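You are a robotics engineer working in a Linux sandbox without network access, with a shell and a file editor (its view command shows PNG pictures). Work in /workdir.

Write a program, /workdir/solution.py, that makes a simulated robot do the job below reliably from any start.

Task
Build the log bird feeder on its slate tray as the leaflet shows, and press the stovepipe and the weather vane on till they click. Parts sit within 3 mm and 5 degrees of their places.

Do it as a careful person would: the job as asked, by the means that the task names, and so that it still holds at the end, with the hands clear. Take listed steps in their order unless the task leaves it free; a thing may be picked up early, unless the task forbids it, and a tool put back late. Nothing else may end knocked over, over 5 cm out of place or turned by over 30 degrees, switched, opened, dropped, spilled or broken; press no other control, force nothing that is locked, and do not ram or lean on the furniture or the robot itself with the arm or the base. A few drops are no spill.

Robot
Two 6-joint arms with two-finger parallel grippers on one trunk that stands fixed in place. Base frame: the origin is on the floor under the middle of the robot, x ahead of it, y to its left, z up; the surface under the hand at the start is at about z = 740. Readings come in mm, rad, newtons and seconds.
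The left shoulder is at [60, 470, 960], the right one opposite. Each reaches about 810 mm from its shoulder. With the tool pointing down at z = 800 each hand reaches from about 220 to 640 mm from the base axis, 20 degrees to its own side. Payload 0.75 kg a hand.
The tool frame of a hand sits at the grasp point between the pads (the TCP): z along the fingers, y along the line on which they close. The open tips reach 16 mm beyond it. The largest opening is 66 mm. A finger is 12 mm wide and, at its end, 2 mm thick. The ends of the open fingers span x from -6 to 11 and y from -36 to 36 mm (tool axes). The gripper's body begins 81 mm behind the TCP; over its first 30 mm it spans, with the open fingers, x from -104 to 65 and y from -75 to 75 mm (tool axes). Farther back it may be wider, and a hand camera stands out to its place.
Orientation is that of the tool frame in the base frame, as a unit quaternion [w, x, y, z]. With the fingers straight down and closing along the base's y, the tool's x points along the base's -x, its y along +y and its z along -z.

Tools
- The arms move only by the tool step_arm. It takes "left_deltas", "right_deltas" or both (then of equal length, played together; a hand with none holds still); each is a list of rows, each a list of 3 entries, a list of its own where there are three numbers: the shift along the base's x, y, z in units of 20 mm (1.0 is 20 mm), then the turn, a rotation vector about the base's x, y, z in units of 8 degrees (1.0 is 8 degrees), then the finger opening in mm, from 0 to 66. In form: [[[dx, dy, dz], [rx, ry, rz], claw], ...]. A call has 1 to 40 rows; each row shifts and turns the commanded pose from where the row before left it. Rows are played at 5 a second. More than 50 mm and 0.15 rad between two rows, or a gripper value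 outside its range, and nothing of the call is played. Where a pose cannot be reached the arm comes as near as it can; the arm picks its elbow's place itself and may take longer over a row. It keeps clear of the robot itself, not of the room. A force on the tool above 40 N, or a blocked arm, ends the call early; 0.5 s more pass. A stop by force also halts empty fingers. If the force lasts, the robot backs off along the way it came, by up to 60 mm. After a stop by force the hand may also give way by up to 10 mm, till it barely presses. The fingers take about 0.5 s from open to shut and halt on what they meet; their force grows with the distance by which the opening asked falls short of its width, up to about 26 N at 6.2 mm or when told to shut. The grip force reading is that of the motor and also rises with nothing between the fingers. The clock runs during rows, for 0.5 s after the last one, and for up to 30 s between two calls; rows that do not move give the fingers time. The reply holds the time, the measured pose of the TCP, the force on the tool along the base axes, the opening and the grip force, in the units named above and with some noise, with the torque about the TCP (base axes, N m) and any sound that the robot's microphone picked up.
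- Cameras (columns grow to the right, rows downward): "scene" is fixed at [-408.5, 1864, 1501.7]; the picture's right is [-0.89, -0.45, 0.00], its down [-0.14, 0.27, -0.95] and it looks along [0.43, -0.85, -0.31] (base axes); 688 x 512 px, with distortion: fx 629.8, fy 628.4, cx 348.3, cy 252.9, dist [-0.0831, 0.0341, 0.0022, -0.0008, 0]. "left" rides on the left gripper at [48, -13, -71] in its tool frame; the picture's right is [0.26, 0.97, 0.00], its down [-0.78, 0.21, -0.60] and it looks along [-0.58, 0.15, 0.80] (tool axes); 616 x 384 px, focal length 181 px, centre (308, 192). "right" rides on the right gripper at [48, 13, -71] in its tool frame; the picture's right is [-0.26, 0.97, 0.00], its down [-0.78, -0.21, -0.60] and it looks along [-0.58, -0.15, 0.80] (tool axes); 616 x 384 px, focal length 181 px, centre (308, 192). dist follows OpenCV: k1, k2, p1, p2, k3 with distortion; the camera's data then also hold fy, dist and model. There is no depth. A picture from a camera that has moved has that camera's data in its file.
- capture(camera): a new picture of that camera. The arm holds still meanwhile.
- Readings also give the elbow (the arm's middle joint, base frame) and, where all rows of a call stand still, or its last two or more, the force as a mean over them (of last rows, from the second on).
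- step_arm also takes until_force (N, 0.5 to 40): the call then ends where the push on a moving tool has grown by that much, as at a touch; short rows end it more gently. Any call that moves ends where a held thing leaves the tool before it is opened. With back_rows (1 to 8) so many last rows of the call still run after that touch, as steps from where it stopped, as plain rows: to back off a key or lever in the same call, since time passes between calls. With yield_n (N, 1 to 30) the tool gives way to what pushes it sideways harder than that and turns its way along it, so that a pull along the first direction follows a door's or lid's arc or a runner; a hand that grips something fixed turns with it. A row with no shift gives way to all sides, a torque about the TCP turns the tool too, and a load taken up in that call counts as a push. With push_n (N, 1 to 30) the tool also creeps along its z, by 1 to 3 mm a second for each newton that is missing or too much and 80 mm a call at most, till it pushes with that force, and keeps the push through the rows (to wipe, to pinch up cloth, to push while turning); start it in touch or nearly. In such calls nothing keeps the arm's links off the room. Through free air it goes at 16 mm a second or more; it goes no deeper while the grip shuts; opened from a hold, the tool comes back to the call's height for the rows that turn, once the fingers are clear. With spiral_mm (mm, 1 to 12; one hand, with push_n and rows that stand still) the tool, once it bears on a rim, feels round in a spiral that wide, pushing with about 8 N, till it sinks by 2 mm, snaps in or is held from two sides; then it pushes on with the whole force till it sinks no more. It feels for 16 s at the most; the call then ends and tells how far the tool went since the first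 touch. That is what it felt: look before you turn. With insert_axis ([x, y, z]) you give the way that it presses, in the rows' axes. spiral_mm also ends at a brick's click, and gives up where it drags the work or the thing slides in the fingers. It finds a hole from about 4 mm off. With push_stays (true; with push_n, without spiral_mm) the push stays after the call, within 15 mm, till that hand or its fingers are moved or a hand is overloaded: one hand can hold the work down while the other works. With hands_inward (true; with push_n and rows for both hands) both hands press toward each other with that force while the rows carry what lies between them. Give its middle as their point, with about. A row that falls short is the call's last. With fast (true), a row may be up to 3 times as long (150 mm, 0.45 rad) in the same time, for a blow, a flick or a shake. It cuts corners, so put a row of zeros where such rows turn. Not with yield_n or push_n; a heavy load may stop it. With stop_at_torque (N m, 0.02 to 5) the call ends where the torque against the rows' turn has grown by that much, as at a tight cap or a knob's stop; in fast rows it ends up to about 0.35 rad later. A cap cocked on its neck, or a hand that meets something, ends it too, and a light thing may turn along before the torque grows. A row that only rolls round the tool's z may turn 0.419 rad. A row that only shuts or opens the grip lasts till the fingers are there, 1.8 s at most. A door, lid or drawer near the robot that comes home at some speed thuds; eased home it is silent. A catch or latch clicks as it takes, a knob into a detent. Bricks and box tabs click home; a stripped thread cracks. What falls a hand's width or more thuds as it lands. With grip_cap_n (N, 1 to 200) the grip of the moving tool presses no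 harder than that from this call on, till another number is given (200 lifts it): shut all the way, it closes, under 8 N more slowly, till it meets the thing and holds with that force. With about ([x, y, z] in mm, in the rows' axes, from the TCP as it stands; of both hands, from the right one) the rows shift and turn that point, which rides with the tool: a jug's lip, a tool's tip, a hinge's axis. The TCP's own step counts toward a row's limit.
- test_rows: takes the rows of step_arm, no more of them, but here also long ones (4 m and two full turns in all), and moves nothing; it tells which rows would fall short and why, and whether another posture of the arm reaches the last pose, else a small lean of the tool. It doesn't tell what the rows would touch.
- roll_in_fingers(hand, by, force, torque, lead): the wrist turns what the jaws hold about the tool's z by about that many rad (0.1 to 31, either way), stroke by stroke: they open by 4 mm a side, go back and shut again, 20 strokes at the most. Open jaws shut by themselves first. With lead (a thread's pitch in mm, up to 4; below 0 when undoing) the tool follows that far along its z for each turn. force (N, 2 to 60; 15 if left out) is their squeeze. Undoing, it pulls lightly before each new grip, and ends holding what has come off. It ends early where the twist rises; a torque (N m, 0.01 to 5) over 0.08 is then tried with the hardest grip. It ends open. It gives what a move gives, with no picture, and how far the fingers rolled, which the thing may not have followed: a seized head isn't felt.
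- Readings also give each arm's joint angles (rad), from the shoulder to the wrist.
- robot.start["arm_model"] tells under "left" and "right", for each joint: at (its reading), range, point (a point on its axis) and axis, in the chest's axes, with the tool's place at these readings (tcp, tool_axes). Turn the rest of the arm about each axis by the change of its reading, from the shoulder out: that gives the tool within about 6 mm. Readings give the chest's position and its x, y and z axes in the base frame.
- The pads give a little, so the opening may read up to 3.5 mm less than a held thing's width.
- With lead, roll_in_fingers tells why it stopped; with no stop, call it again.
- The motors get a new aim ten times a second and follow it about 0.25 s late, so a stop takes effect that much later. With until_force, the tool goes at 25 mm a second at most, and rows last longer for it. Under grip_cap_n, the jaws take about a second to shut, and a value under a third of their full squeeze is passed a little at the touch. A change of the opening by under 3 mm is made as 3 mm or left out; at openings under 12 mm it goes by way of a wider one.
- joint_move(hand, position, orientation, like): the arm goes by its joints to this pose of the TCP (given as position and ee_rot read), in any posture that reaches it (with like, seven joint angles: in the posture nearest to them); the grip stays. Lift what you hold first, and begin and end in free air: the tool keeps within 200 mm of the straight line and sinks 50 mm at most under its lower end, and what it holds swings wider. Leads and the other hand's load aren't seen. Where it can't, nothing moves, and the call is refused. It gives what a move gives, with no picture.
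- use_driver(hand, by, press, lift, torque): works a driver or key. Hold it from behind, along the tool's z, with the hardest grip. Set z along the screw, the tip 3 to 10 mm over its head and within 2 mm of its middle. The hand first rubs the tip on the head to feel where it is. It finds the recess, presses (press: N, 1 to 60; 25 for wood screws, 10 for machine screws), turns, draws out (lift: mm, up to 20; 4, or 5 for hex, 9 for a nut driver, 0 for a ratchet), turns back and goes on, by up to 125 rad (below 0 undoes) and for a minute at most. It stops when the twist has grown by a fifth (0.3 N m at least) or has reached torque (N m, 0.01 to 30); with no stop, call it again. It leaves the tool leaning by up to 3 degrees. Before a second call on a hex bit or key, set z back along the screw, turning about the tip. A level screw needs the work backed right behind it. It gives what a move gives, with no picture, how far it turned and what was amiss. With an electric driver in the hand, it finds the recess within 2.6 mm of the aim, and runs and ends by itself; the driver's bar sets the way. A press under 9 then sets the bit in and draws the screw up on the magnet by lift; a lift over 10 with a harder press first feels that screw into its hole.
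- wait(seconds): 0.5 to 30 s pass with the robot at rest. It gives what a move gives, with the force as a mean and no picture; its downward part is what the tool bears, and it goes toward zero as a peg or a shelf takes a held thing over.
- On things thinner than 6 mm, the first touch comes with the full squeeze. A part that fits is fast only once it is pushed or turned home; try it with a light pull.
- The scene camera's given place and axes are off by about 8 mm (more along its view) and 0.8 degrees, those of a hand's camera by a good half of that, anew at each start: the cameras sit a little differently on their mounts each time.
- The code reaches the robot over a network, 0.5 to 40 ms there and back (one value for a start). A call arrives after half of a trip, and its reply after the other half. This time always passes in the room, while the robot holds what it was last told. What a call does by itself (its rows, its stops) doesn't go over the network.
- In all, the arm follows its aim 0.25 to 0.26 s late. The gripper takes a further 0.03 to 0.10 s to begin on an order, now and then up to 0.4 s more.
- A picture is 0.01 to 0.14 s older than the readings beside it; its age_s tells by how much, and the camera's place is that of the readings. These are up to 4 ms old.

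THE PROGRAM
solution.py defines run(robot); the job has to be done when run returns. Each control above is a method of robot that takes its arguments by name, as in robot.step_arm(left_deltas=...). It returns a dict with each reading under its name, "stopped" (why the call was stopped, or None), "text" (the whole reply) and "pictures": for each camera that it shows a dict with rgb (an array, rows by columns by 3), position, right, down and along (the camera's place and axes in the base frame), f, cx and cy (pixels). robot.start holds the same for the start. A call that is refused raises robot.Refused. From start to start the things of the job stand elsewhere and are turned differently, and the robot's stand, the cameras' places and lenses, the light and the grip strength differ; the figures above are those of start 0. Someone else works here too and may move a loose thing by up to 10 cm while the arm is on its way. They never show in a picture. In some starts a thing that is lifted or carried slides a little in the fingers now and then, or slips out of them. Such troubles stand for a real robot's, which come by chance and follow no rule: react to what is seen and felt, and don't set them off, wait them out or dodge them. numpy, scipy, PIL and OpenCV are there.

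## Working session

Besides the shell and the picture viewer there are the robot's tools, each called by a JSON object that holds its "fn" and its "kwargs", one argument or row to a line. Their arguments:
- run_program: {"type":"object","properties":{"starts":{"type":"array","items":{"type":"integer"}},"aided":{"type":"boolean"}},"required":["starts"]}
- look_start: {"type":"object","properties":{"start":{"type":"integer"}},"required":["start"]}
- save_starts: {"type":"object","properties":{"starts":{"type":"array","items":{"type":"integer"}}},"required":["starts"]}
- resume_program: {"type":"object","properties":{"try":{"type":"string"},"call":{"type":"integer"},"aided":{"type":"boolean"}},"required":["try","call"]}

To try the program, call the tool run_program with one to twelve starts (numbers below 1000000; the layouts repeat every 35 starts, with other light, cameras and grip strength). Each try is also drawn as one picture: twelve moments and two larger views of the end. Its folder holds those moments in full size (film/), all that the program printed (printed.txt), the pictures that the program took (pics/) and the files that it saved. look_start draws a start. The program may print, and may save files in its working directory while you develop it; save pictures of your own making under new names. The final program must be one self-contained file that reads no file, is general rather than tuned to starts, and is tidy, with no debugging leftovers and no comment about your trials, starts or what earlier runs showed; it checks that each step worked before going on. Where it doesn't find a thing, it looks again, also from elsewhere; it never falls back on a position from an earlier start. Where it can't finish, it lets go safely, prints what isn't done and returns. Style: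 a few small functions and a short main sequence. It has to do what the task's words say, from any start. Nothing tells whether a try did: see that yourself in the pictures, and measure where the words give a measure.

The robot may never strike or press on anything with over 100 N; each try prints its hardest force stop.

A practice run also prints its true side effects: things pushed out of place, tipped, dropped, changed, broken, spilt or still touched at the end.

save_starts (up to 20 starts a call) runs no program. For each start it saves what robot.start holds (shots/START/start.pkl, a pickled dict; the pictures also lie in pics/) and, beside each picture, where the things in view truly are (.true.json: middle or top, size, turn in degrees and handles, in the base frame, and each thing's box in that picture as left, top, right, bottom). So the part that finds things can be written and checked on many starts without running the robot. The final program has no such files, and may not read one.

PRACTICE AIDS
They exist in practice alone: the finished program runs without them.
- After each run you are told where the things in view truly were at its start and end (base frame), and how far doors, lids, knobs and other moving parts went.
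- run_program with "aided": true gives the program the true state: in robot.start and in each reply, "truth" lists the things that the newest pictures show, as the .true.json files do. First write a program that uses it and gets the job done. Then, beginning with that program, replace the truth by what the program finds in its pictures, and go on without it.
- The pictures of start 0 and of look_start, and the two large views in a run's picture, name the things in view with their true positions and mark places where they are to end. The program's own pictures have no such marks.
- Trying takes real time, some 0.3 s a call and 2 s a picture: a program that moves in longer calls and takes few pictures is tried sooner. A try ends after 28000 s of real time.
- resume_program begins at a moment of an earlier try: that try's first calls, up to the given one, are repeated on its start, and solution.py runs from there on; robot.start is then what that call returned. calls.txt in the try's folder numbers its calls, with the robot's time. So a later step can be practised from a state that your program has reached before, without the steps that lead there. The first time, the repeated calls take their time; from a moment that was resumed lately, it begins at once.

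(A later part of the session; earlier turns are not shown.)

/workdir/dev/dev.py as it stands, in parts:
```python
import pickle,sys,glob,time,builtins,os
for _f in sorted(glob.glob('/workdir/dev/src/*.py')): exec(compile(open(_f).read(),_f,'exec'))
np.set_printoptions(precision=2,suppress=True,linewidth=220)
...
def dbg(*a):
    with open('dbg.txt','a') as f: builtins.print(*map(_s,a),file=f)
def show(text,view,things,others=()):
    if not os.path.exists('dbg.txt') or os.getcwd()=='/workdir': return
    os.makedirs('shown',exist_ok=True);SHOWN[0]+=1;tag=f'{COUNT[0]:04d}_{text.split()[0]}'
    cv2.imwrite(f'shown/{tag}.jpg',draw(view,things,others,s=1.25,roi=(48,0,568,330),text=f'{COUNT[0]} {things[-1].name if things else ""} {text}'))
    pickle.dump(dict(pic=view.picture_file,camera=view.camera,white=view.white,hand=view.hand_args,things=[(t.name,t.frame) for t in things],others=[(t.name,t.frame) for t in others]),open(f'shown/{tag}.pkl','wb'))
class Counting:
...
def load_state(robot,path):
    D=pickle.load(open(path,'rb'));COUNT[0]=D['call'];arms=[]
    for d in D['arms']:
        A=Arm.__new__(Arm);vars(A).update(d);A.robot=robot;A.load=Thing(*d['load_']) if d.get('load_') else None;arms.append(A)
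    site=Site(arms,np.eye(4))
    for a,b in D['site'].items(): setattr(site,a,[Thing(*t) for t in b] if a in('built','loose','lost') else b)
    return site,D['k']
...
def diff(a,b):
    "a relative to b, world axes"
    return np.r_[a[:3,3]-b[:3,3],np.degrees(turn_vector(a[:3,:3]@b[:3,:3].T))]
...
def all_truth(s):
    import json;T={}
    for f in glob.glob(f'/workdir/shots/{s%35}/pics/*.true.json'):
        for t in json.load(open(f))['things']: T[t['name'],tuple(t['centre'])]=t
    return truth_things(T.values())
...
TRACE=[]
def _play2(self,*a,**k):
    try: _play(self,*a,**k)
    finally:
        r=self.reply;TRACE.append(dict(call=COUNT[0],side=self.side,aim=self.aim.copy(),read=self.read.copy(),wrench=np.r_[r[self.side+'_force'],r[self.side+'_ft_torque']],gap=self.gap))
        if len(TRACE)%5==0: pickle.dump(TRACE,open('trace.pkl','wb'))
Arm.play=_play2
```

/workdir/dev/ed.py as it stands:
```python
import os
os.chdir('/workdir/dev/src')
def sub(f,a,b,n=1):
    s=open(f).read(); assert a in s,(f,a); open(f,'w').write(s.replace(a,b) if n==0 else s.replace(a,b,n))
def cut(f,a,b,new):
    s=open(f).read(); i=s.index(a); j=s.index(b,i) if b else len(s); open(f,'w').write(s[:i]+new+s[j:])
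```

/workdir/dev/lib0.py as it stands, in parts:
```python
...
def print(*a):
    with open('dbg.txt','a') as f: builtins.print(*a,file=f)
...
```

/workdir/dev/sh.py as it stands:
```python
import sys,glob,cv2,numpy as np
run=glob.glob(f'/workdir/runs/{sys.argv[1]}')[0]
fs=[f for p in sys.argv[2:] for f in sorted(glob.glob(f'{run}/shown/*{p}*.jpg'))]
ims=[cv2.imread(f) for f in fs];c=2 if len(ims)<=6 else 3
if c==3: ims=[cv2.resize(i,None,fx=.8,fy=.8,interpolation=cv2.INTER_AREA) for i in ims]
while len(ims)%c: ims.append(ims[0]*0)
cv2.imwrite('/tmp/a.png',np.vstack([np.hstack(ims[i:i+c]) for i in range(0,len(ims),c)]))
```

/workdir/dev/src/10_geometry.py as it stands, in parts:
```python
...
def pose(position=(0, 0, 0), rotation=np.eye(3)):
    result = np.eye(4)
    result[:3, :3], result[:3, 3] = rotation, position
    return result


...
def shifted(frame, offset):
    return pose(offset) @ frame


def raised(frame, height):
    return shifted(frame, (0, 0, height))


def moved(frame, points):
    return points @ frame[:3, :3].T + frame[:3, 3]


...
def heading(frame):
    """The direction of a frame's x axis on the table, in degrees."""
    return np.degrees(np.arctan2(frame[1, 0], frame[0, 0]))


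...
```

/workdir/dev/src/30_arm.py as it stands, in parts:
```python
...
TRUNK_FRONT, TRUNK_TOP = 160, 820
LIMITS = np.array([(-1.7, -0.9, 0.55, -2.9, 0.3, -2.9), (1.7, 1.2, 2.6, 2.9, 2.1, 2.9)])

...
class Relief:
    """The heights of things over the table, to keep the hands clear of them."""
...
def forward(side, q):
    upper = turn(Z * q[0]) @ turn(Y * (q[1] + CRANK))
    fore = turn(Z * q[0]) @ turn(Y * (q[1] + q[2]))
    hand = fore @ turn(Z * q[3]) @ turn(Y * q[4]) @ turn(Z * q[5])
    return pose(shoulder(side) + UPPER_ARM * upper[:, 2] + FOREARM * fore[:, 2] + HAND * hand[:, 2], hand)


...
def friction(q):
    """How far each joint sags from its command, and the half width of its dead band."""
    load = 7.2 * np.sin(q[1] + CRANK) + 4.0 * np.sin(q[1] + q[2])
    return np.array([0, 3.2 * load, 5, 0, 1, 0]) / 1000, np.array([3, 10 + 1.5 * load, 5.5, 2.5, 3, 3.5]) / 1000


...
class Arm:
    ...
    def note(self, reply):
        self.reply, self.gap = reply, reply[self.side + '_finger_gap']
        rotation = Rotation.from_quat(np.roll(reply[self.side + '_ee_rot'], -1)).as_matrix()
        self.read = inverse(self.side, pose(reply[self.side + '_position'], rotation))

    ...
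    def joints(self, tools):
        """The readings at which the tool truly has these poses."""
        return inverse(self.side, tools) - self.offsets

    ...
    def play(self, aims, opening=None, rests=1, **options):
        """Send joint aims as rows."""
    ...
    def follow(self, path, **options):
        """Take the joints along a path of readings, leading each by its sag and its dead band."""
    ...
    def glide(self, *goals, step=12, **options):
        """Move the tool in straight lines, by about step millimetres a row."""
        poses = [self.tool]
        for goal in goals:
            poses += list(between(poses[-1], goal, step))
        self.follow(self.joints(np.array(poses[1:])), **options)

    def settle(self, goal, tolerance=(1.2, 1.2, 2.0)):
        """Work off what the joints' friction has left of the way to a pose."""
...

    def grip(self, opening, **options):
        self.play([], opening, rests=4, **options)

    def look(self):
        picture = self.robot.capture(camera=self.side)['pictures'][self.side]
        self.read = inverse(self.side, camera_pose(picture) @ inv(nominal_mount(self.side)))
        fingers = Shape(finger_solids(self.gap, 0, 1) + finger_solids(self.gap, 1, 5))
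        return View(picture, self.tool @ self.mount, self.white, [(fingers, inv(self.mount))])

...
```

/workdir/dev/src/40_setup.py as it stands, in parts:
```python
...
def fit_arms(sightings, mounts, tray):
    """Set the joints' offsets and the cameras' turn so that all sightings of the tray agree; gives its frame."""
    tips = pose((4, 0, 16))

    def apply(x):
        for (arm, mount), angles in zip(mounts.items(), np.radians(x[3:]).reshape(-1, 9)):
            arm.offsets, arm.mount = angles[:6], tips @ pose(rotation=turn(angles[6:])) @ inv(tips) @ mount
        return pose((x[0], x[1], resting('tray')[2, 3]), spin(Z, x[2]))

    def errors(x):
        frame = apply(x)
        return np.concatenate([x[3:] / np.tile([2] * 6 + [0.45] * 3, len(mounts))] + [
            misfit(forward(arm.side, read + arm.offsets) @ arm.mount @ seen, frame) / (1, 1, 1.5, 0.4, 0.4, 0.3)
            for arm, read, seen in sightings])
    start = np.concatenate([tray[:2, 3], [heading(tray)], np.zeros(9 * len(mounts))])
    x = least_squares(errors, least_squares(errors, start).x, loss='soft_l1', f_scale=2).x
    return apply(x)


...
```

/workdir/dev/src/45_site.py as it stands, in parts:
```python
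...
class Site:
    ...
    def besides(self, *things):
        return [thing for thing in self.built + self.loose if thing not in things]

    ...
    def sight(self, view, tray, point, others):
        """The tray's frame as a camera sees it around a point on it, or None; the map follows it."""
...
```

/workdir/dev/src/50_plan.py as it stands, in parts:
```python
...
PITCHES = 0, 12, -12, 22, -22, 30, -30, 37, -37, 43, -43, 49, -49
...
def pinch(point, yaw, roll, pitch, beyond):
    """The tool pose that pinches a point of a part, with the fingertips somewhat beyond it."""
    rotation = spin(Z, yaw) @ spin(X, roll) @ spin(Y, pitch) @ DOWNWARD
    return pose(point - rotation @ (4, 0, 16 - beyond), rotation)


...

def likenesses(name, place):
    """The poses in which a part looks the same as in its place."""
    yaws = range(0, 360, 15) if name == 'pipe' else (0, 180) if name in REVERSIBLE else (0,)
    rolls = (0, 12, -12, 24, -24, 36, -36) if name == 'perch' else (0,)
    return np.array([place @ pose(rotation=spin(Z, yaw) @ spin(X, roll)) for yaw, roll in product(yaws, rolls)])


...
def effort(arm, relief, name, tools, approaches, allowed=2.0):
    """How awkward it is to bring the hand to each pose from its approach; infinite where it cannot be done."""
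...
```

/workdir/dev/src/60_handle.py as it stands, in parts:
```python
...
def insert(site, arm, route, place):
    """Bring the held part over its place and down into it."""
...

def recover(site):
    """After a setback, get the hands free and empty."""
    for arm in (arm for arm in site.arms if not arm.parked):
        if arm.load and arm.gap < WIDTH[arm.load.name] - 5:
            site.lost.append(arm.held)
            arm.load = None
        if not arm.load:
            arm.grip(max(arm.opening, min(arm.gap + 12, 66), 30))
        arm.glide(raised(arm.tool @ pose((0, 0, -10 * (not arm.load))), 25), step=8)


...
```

View /tmp/a.png

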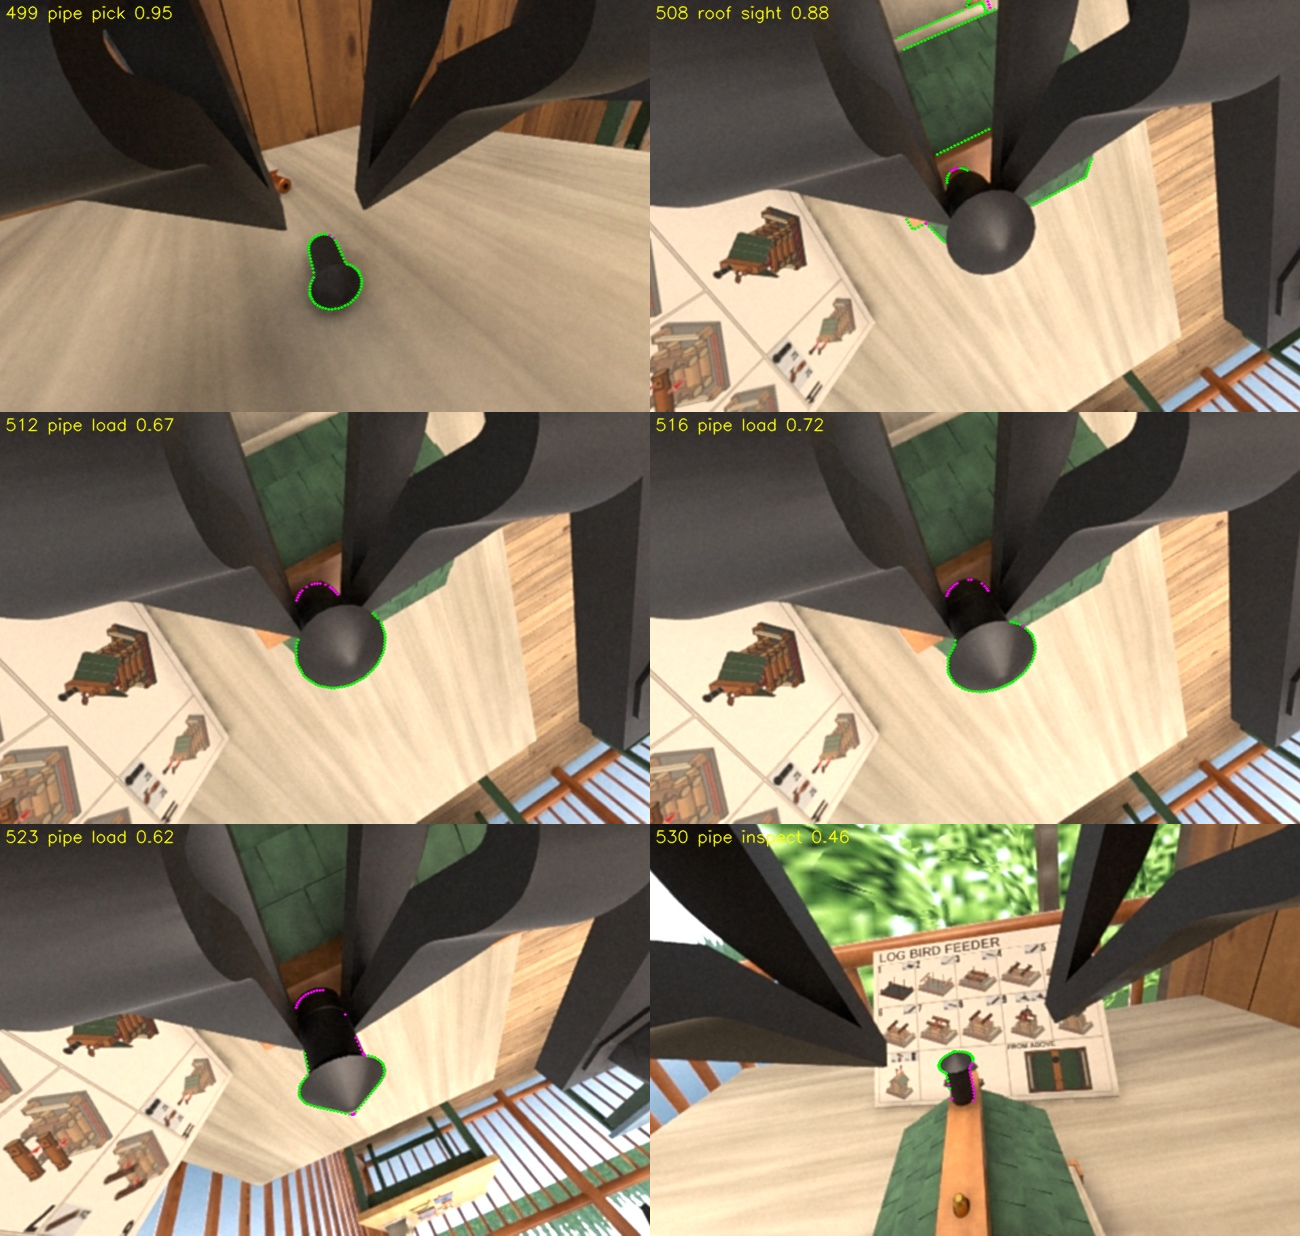

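```bash
cd /workdir; cat > dev/t_stiff.py <<'EOF'
import sys; sys.path.insert(0,'/workdir/dev')
from dev import *
def jac(side,q):
    T=forward(side,q);return np.array([diff(forward(side,q+1e-5*e),T)*[1e-3,1e-3,1e-3,np.pi/180,np.pi/180,np.pi/180]/1e-5 for e in np.eye(6)]).T
T=[t for f in sys.argv[1:] for t in pickle.load(open(f,'rb'))]
D=np.array([t['aim']-t['read'] for t in T]);tau=np.array([-jac(t['side'],t['read']).T@t['wrench'] for t in T])
for j in range(6):
    p=np.polyfit(D[:,j],tau[:,j],1);print(j,'k %.1f off %.2f resid %.2f range'%(p[0],p[1],np.std(np.polyval(p,D[:,j])-tau[:,j])),(D[:,j].min()*1000).round(),(D[:,j].max()*1000).round())
EOF
python dev/t_stiff.py runs/024_start0/trace.pkl
cat > /workdir/solution.py <<'EOF'
import sys; sys.path.insert(0,'/workdir/dev')
import dev
from dev import *
def run(robot):
    robot=Counting(robot);site,k=load_state(robot,'/workdir/runs/024_start0/state50.pkl')
    arm=site.arms[1];t0=arm.tool
    def rep(tag): dbg(tag,diff(arm.tool,t0),np.array(arm.reply[arm.side+'_force']),arm.gap,[l for l in arm.reply['text'].split('\n') if not l.startswith(('left','right','chest','time'))])
    for over in (3,6,9,12,16,20,26,32,40,48):
        arm.follow([arm.joints(raised(t0,-over))],rests=3);rep(f'press {over}')
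        if over in (3,12,20,48): show('press',arm.look(),[],[])
    dbg(list(arm.reply))
    t1=arm.tool
    for up in (0,3,6,9,12):
        arm.follow([arm.joints(raised(t1,up))],rests=3);rep(f'pull {up}')
    show('pull',arm.look(),[],[])
    pickle.dump(TRACE,open('trace.pkl','wb'))
EOF
```

```text
0 k 206.8 off 0.03 resid 1.21 range -8.0 9.0
1 k 137.9 off 7.41 resid 2.45 range -64.0 30.0
2 k 291.4 off -1.89 resid 2.06 range 6.0 29.0
3 k 48.1 off -0.41 resid 0.57 range -20.0 16.0
4 k 88.1 off 1.40 resid 1.78 range -20.0 -0.0
5 k 4.5 off 0.00 resid 0.05 range -25.0 6.0
```

{"fn": "resume_program", "kwargs": {
  "try": "024_start0",
  "call": 510
}}

```text
start 0: the program ran to its end; ended at 1123 s after 20 calls; force stops 0; side effects: feeder pipe is still touched; picture: runs/025_start0/film.png
truly, at the start (base frame, mm): birch perch middle [348.0, -11.0, 746.0], turned -175.0 degrees; birch perch middle [645.0, -123.0, 746.0], turned -91.0 degrees; long log middle [316.0, 353.0, 752.0], turned -72.0 degrees; long log middle [388.0, 350.0, 752.0], turned -94.0 degrees; short log middle [340.0, 234.0, 752.0], turned 178.0 degrees; short log middle [319.0, 80.0, 752.0], turned 108.0 degrees; long log middle [437.0, 363.0, 752.0], turned -95.0 degrees; long log middle [491.0, 365.0, 752.0], turned -92.0 degrees; short log middle [436.0, 204.0, 752.0], turned -90.0 degrees; short log middle [518.0, 217.0, 752.0], turned -47.0 degrees; long log middle [562.0, 489.0, 752.0], turned -159.0 degrees; long log middle [657.0, 404.0, 752.0], turned -3.0 degrees; short log middle [647.0, 322.0, 752.0], turned -179.0 degrees; short log middle [634.0, 120.0, 752.0], turned 101.0 degrees; red gable middle [504.0, -202.0, 789.0], turned -83.0 degrees;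 green gable middle [593.0, -194.0, 789.0], turned -91.0 degrees
truly, at the end (base frame, mm): birch perch middle [506.0, -94.0, 776.0], turned -180.0 degrees; birch perch middle [506.0, 92.0, 776.0], turned 180.0 degrees; long log middle [472.0, -2.0, 766.0], turned 90.0 degrees; long log middle [472.0, -2.0, 789.0], turned -90.0 degrees; short log middle [508.0, 43.0, 778.0], turned 0.0 degrees; short log middle [507.0, -45.0, 778.0], turned 0.0 degrees; long log middle [542.0, -2.0, 789.0], turned -90.0 degrees; long log middle [542.0, -1.0, 766.0], turned 89.0 degrees; short log middle [507.0, -47.0, 801.0], turned 0.0 degrees; short log middle [507.0, -47.0, 825.0], turned 0.0 degrees; long log middle [542.0, -2.0, 813.0], turned 90.0 degrees; long log middle [472.0, -1.0, 813.0], turned -90.0 degrees; short log middle [508.0, 43.0, 801.0], turned 180.0 degrees; short log middle [508.0, 44.0, 825.0], turned 180.0 degrees; red gable middle [471.0, 0.0, 875.0], turned -90.0 degrees; green gable middle [541.0, 0.0, 875.0], turned 90.0 degrees
```

```bash
cd /workdir; cut -c1-260 runs/025_start0/dbg.txt; python dev/t_stiff.py runs/024_start0/trace.pkl runs/025_start0/trace.pkl
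```

```text
press 3 [2.3 0.4 0.1 0.3 -0.2 0.0] [-12.2 -10.0 6.2] 16.80 ()
press 6 [3.2 1.0 0.1 0.6 -0.4 -0.0] [-1.0 -3.6 9.2] 16.80 ()
press 9 [2.0 2.4 -1.1 0.7 -0.3 0.1] [1.0 -0.8 9.2] 16.80 ()
press 12 [2.5 3.3 -1.8 1.0 -0.5 0.0] [1.9 0.1 9.6] 16.80 ()
press 16 [2.9 2.5 -6.0 0.9 -0.5 0.1] [0.7 -1.3 9.3] 16.80 ()
press 20 [4.1 2.3 -6.6 1.3 -0.7 0.0] [1.5 -2.2 11.0] 16.80 ()
press 26 [5.4 2.4 -6.7 1.7 -1.0 -0.2] [1.9 -2.5 14.1] 16.80 ()
press 32 [6.7 2.4 -6.7 2.1 -1.3 -0.4] [0.1 -4.7 17.4] 16.80 ()
press 40 [8.7 2.5 -7.0 2.7 -1.8 -0.6] [-0.1 -5.6 19.1] 16.80 ()
press 48 [10.3 3.2 -8.0 3.3 -2.1 -0.6] [-0.3 -6.1 21.4] 16.80 ()
(stopped text time left_position left_ee_rot left_force left_mean force left_ft_torque left_finger_gap left_finger_force left_joint angles left_elbow right_position right_ee_rot right_force right_mean force right_ft_torque right_finger_gap right_finger_force r
pull 0 [10.8 3.0 -7.1 3.5 -2.1 -0.8] [-13.4 -9.7 5.1] 16.80 ()
pull 3 [9.7 3.0 -5.6 2.8 -2.3 -0.7] [3.9 1.8 -4.6] 16.80 ()
pull 6 [8.4 3.5 -5.3 2.9 -2.2 -0.2] [1.8 2.9 -5.8] 16.80 ()
pull 9 [8.5 3.4 -4.4 3.0 -2.1 -0.3] [6.4 4.5 -4.5] 16.80 ()
pull 12 [11.4 3.4 1.2 3.0 -2.5 -0.6] [-0.4 0.6 -5.5] 16.80 ()
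0 k 183.4 off 0.08 resid 1.07 range -8.0 12.0
1 k 155.0 off 7.54 resid 2.12 range -67.0 30.0
2 k 293.6 off -2.30 resid 1.71 range 2.0 38.0
3 k 58.6 off -0.44 resid 0.54 range -20.0 17.0
4 k 60.2 off 0.97 resid 1.47 range -20.0 -0.0
5 k 3.9 off 0.00 resid 0.04 range -25.0 14.0
```

```bash
cat > /workdir/solution.py <<'EOF'
import sys; sys.path.insert(0,'/workdir/dev')
import dev
from dev import *
def run(robot):
    robot=Counting(robot);site,k=load_state(robot,'/workdir/runs/024_start0/state50.pkl')
    arm=site.arms[1];t0=arm.tool
    def rep(tag): dbg(tag,arm.reply['time'],diff(arm.tool,t0),np.array(arm.reply[arm.side+'_force']),arm.gap)
    for f in (8,14,20,25,30):
        try: arm.note(robot.step_arm(right_deltas=[[[0,0,0],[0,0,0],0]]*10,push_n=f,insert_axis=[0,0,-1]))
        except robot.Refused as e:
            dbg('refused',e);arm.note(robot.step_arm(right_deltas=[[[0,0,0],[0,0,0],0]]*10,push_n=f,spiral_mm=1,insert_axis=[0,0,-1]))
        rep(f'push {f}');show('press',arm.look(),[],[])
    arm.note(robot.wait(seconds=1));rep('wait')
    dbg(arm.reply['text'])
EOF
```

```text
(no output)
```

{"fn": "resume_program", "kwargs": {
  "try": "024_start0",
  "call": 510
}}

```text
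start 0: the program ran to its end; ended at 1118 s after 11 calls; force stops 1, the hardest at 40 N; side effects: feeder roof is still touched; feeder pipe is still touched; picture: runs/026_start0/film.png
truly, at the start (base frame, mm): birch perch middle [348.0, -11.0, 746.0], turned -175.0 degrees; birch perch middle [645.0, -123.0, 746.0], turned -91.0 degrees; long log middle [316.0, 353.0, 752.0], turned -72.0 degrees; long log middle [388.0, 350.0, 752.0], turned -94.0 degrees; short log middle [340.0, 234.0, 752.0], turned 178.0 degrees; short log middle [319.0, 80.0, 752.0], turned 108.0 degrees; long log middle [437.0, 363.0, 752.0], turned -95.0 degrees; long log middle [491.0, 365.0, 752.0], turned -92.0 degrees; short log middle [436.0, 204.0, 752.0], turned -90.0 degrees; short log middle [518.0, 217.0, 752.0], turned -47.0 degrees; long log middle [562.0, 489.0, 752.0], turned -159.0 degrees; long log middle [657.0, 404.0, 752.0], turned -3.0 degrees; short log middle [647.0, 322.0, 752.0], turned -179.0 degrees; short log middle [634.0, 120.0, 752.0], turned 101.0 degrees; red gable middle [504.0, -202.0, 789.0], turned -83.0 degrees; green gable middle [593.0, -194.0, 789.0], turned -91.0 degrees
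truly, at the end (base frame, mm): birch perch middle [506.0, -94.0, 776.0], turned -180.0 degrees; birch perch middle [506.0, 92.0, 776.0], turned 180.0 degrees; long log middle [472.0, -2.0, 766.0], turned 90.0 degrees; long log middle [472.0, -2.0, 790.0], turned -90.0 degrees; short log middle [508.0, 43.0, 778.0], turned 0.0 degrees; short log middle [507.0, -45.0, 778.0], turned 0.0 degrees; long log middle [542.0, -2.0, 789.0], turned -90.0 degrees; long log middle [542.0, -1.0, 766.0], turned 89.0 degrees; short log middle [507.0, -47.0, 801.0], turned 0.0 degrees; short log middle [507.0, -47.0, 825.0], turned 0.0 degrees; long log middle [542.0, -2.0, 813.0], turned 90.0 degrees; long log middle [472.0, -1.0, 813.0], turned -90.0 degrees; short log middle [508.0, 43.0, 801.0], turned 180.0 degrees; short log middle [507.0, 44.0, 826.0], turned -180.0 degrees; red gable middle [478.0, 0.0, 878.0], turned -90.0 degrees; green gable middle [549.0, 0.0, 876.0], turned 90.0 degrees
```

```bash
cd /workdir; cut -c1-330 runs/026_start0/dbg.txt | grep -v "^left\|^chest"; python dev/sh.py 026_start0 press
```

```text
push 8 1105.70 [1.8 0.6 -0.5 0.7 -0.3 -0.3] [4.7 0.1 10.9] 16.80
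push 14 1108.30 [3.6 1.6 -6.6 1.5 -1.3 -0.2] [2.8 -1.8 15.0] 16.80
push 20 1110.80 [6.8 2.5 -8.1 2.7 -2.0 -0.7] [-0.8 -4.1 20.9] 16.80
push 25 1113.40 [10.6 2.9 -9.0 4.2 -2.7 -1.2] [-3.7 -9.4 26.6] 16.80
      [519] stopped=stopped in row 10 (right hand): the force on the tool passed its limit at 40 N (the readings are from after the stop); the commanded pose is now the measured one stops so far=1, the hardest at 40 N stopped in row 10 (right hand)=the force on the tool passed its limit at 40 N (the readings ar
push 30 1116.30 [15.0 3.0 -8.0 5.9 -2.8 -2.0] [-4.7 -5.2 2.9] 16.80
      [521] stops so far=1, the hardest at 40 N
wait 1117.80 [15.2 2.9 -7.5 5.9 -2.9 -2.0] [-4.1 -3.3 1.9] 16.80
time: 1117.8
right_position: [559.2, -10.2, 928.9]
right_ee_rot: [-0.304, 0.717, 0.482, 0.4]
right_force: [-4.1, -3.3, 1.9]
right_mean force: [-4.92, -4.11, 2.14]
right_ft_torque: [0.07, -0.07, -0.21]
right_finger_gap: 16.8
right_finger_force: 26.2
right_joint angles: [0.588, 0.77, 0.0, 1.162, 1.18, 0.607, 1.733]
right_elbow: [268.9, -330.0, 1134.0]
stops so far: 1, the hardest at 40 N
```

View /tmp/a.png

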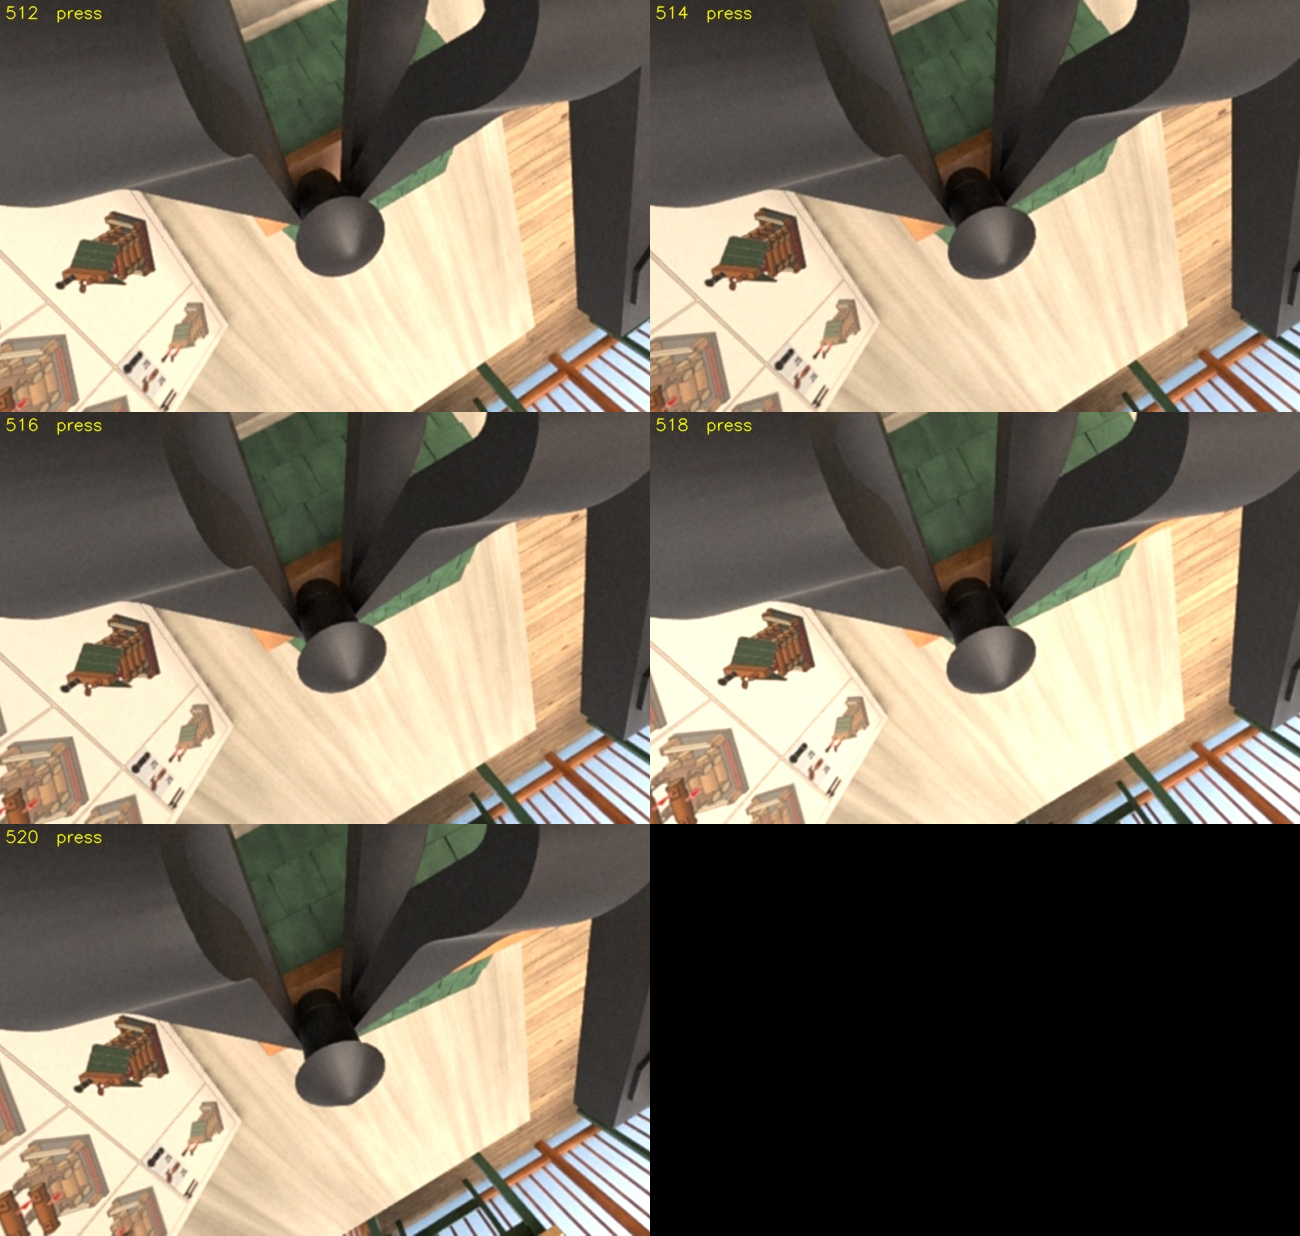

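```bash
cd /workdir; cat >> dev/t_stiff.py <<'EOF'
for d,t in zip(D,tau): print(np.round(d*1000).astype(int),np.round(t,2))
EOF
python dev/t_stiff.py runs/025_start0/trace.pkl; python - <<'EOF'
import sys; sys.path.insert(0,'/workdir/dev')
from dev import *
import glob
for s in range(0,35):
    T=all_truth(s)
for f in sorted(glob.glob('/workdir/runs/02[03]_*/state00.pkl')): print(f[14:26],pickle.load(open(f,'rb'))['site']['built'][0][1][:2,3],end=' ')
for f in sorted(glob.glob('/workdir/dev/layout*.pkl')): t=pickle.load(open(f,'rb'))[0][1];print(f[19:-4],t[:2,3].round(),round(heading(t)),end=' ')
EOF
```

```text
0 k 151.1 off 0.19 resid 0.83 range -4.0 12.0
1 k 179.3 off 7.55 resid 1.17 range -67.0 29.0
2 k 296.6 off -2.85 resid 0.87 range 2.0 38.0
3 k 79.9 off -0.51 resid 0.44 range -15.0 17.0
4 k -27.5 off -0.15 resid 0.81 range -16.0 -4.0
5 k 2.7 off -0.00 resid 0.04 range -13.0 14.0
[  6 -10  15   4 -11  -7] [-0.73  3.68 -0.68  0.01 -1.87  0.01]
[  6  -8  18   0 -10  -6] [ 1.01  5.77  2.97 -0.61 -0.05  0.  ]
[  3  -6  20   0 -11  -9] [ 0.62  5.9   3.69 -0.83  0.34 -0.01]
[  3  -5  23  -3 -11  -9] [ 0.58  6.19  4.1  -0.93  0.48 -0.01]
[  4  -5  22  -1 -12  -7] [ 0.68  6.02  3.67 -0.85  0.26  0.01]
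[  6  -2  25  -5 -13  -5] [ 1.5   7.19  4.44 -0.98  0.52 -0.01]
[  8   5  28  -7 -14  -8] [ 1.79  9.21  5.72 -1.27  0.64 -0.02]
[  8  13  29  -7 -13 -12] [ 2.05 11.37  6.57 -1.47  0.5  -0.02]
[ 11  22  33 -11 -13 -12] [ 2.42 12.5   7.14 -1.64  0.51 -0.07]
[ 12  29  38 -15 -16 -12] [ 2.56 14.08  8.06 -1.84  0.52 -0.04]
[  5 -11   9   3  -8  -9] [-1.11  3.02 -1.14 -0.06 -1.78 -0.12]
[  1 -58   7  17  -5 -13] [ 1.13 -2.82 -0.92  0.37  0.78  0.01]
[ -4 -62   5   8  -4  -2] [-0.31 -3.64 -1.64  0.33  0.35 -0.06]
[ -3 -65   2  -7  -8  14] [ 0.71 -2.77 -0.27  0.25  0.92  0.06]
[ -3 -67   2   5  -5   2] [-0.37 -3.62 -2.24  0.47 -0.2  -0.03]
020_start0/s [502.68  -0.95] 020_start10/ [456.22  -3.12] 020_start15/ [ 459.71 -146.4 ] 020_start3/s [453.09 -54.98] 023_start0/s [502.12  -0.25] 023_start15/ [ 459.35 -146.38] 0 [503.  -1.] 0 10 [456.  -3.] 0 13 [453. 149.] 0 15 [ 460. -146.] 0 16 [457. -46.] 0 2 [452.  54.] 0 21 [505.  51.] 0 3 [453. -55.] -1 30 [450.  -4.] 0 7 [500.  -4.] 0 
```

```bash
cd /workdir/dev; cat > e_.py <<'EOF'
from ed import *
sub('30_arm.py',"LIMITS = ","STIFFNESS = np.array([220, 220, 230, 80, 80, 20])  # N m / rad\nLIMITS = ")
sub('30_arm.py',"    def grip(self",'''    def push(self, tool, force):
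        """Bear down with the fingertips at a pose, leading each joint by the twist that its share of the force takes."""
        q = self.joints(tool)
        heights = [moved(forward(self.side, q + step), TIPS)[2] for step in np.vstack([np.zeros(6), np.eye(6) / 1000])]
        torques, (sag, band) = force * (heights[0] - np.array(heights[1:])), friction(q)
        self.slack = np.tanh(torques / STIFFNESS / band * 4)
        self.play([q - sag + self.slack * band + torques / STIFFNESS], rests=3)

    def grip(self''')
sub('30_arm.py',"BODY = ","TIPS = np.array([4.0, 0, 16])\nBODY = ")
sub('40_setup.py',"tips = pose((4, 0, 16))","tips = pose(TIPS)")
sub('50_plan.py',"rotation @ (4, 0, 16 - beyond)","rotation @ (TIPS - beyond * Z)")
sub('50_plan.py',"def likenesses(",'''def pressings(name):
    """The tool poses in a part's frame in which the fingertips bear on it from above, on either side of its axis."""
    height, yaws = (40, range(0, 360, 20)) if name == 'pipe' else (17.7, (0, 180))
    return np.array([pinch((0, 0, height), yaw, 0, pitch, 0) @ pose((4 * np.sign(pitch), 0, 0))
                     for pitch, yaw in product(PITCHES, yaws)])


def likenesses(''')
sub('60_handle.py',"def recover(",'''def press_home(site, part):
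    """Press the pipe or the vane straight down with the fingertips, harder and harder, till it clicks."""
    tools, relief = part.frame @ pressings(part.name), Relief(site.besides(part))
    costs = {arm: effort(arm, relief, part.name, tools, raised(tools, 35)) + 1 + tools[:, 2, 2] for arm in site.arms}
    arm = min(costs, key=lambda arm: costs[arm].min())
    on_tray = inv(site.tray.frame) @ tools[costs[arm].argmin()]
    dbg('  press', arm.side, costs[arm].min(), on_tray[:3, 2])
    site.go(arm, raised(site.tray.frame @ on_tray, 35), opening=20)
    tray = site.tray.frame
    for height, opening in ((8, 20), (4, 9)):
        seen = site.sight(arm.look(), tray, on_tray[:3, 3], [])
        tray = tray if seen is None else seen
        arm.glide(raised(tray @ on_tray, height), step=5, opening=opening, rests=3)
    tool, lead = tray @ on_tray, np.zeros(3)
    arm.settle(raised(tool, 4), (1, 1, 4))
    for force in (1.5, 3, *range(5, 31, 3)):
        error = (tool - arm.tool)[:3, 3]
        lead = np.append(lead[:2] + 0.6 * error[:2], -error[2])
        arm.push(shifted(tool, lead), force)
        dbg('    push', force, diff(arm.tool, tool), np.array(arm.reply[arm.side + '_mean force']), arm.gap)
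        if force in (3, 17, 29): site.sight(arm.look(), tray, on_tray[:3, 3], [])
        if 'click' in arm.reply['text']:
            break


def recover(''')
EOF
python e_.py; cat > /workdir/solution.py <<'EOF'
import sys; sys.path.insert(0,'/workdir/dev')
import dev
from dev import *
def run(robot):
    robot=Counting(robot);site,k=load_state(robot,'/workdir/runs/024_start0/state18.pkl')
    try: press_home(site,site.built[-1])
    except Setback as e: dbg(e)
    pickle.dump(TRACE,open('trace.pkl','wb'))
EOF
```

```text
(no output)
```

{"fn": "resume_program", "kwargs": {
  "try": "024_start0",
  "call": 530
}}

```text
start 0: the program ran to its end; ended at 1165 s after 18 calls; force stops 1, the hardest at 40 N; side effects: feeder pipe is still touched; picture: runs/027_start0/film.png
truly, at the start (base frame, mm): birch perch middle [348.0, -11.0, 746.0], turned -175.0 degrees; birch perch middle [645.0, -123.0, 746.0], turned -91.0 degrees; long log middle [316.0, 353.0, 752.0], turned -72.0 degrees; long log middle [388.0, 350.0, 752.0], turned -94.0 degrees; short log middle [340.0, 234.0, 752.0], turned 178.0 degrees; short log middle [319.0, 80.0, 752.0], turned 108.0 degrees; long log middle [437.0, 363.0, 752.0], turned -95.0 degrees; long log middle [491.0, 365.0, 752.0], turned -92.0 degrees; short log middle [436.0, 204.0, 752.0], turned -90.0 degrees; short log middle [518.0, 217.0, 752.0], turned -47.0 degrees; long log middle [562.0, 489.0, 752.0], turned -159.0 degrees; long log middle [657.0, 404.0, 752.0], turned -3.0 degrees; short log middle [647.0, 322.0, 752.0], turned -179.0 degrees; short log middle [634.0, 120.0, 752.0], turned 101.0 degrees; red gable middle [504.0, -202.0, 789.0], turned -83.0 degrees; green gable middle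 [593.0, -194.0, 789.0], turned -91.0 degrees
truly, at the end (base frame, mm): birch perch middle [506.0, -94.0, 776.0], turned -180.0 degrees; birch perch middle [506.0, 92.0, 776.0], turned 180.0 degrees; long log middle [471.0, -2.0, 766.0], turned 90.0 degrees; long log middle [472.0, -2.0, 790.0], turned -90.0 degrees; short log middle [508.0, 43.0, 778.0], turned 0.0 degrees; short log middle [507.0, -45.0, 778.0], turned 0.0 degrees; long log middle [542.0, -2.0, 789.0], turned -90.0 degrees; short log middle [507.0, -47.0, 801.0], turned 0.0 degrees; short log middle [507.0, -47.0, 825.0], turned 0.0 degrees; long log middle [542.0, -2.0, 813.0], turned 90.0 degrees; long log middle [472.0, -1.0, 813.0], turned -90.0 degrees; short log middle [508.0, 43.0, 801.0], turned 180.0 degrees; short log middle [507.0, 44.0, 825.0], turned 180.0 degrees; red gable middle [471.0, 0.0, 875.0], turned -90.0 degrees; green gable middle [541.0, -2.0, 875.0], turned 89.0 degrees; shingled roof middle [507.0, -1.0, 882.0], turned -92.0 degrees
```

```bash
cd /workdir; cut -c1-230 runs/027_start0/dbg.txt; python dev/sh.py 027_start0 sight
```

```text
  press left 0.27 [0.3 -0.6 -0.7]
    sight 0.83 [-0.9 -3.4 1.6 0.2 -0.3 0.1]
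    sight 0.78 [-0.2 -0.1 0.1 -0.0 -0.1 0.0]
      settle [-1.0 0.4 -0.0]
    push 1.50 [-0.2 0.9 2.6 0.2 0.0 -0.5] [4.4 -4.1 4.1] 8.40
    push 3 [0.0 1.1 2.3 0.2 0.1 -0.3] [-8.4 6.9 4.4] 8.70
    sight 0.85 [-0.5 0.4 0.9 -0.1 -0.4 0.0]
    push 5 [0.3 0.5 2.0 0.0 0.2 -0.3] [-3.6 2.6 9.0] 8.70
    push 8 [0.4 0.2 1.7 0.0 0.2 -0.6] [-4.4 3.9 13.1] 8.70
    push 11 [0.0 0.7 1.5 0.1 0.3 -0.6] [-8.2 6.9 14.2] 9.00
      [543] heard=snap
    push 14 [0.3 0.9 0.7 0.3 0.4 -0.5] [3.1 -1.0 21.6] 9.00
    push 17 [0.8 0.6 0.0 0.1 0.2 -0.4] [9.2 -4.8 27.9] 9.00
    sight 0.81 [0.3 0.3 0.3 -0.1 -0.2 -0.0]
    push 20 [0.5 0.7 -0.1 0.3 0.4 -0.4] [-6.2 6.2 25.2] 9.30
    push 23 [1.0 0.7 -0.2 0.2 0.4 -0.3] [13.5 -7.3 34.9] 9.30
      [548] stopped=stopped in row 2 (left hand): the force on the tool passed its limit at 40 N (the readings are from after the stop); the commanded pose is now the measured one stops so far=1, the hardest at 40 N stopped in row
stopped in row 2 (left hand): the force on the tool passed its limit at 40 N (the readings are from after the stop); the commanded pose is now the measured one
```

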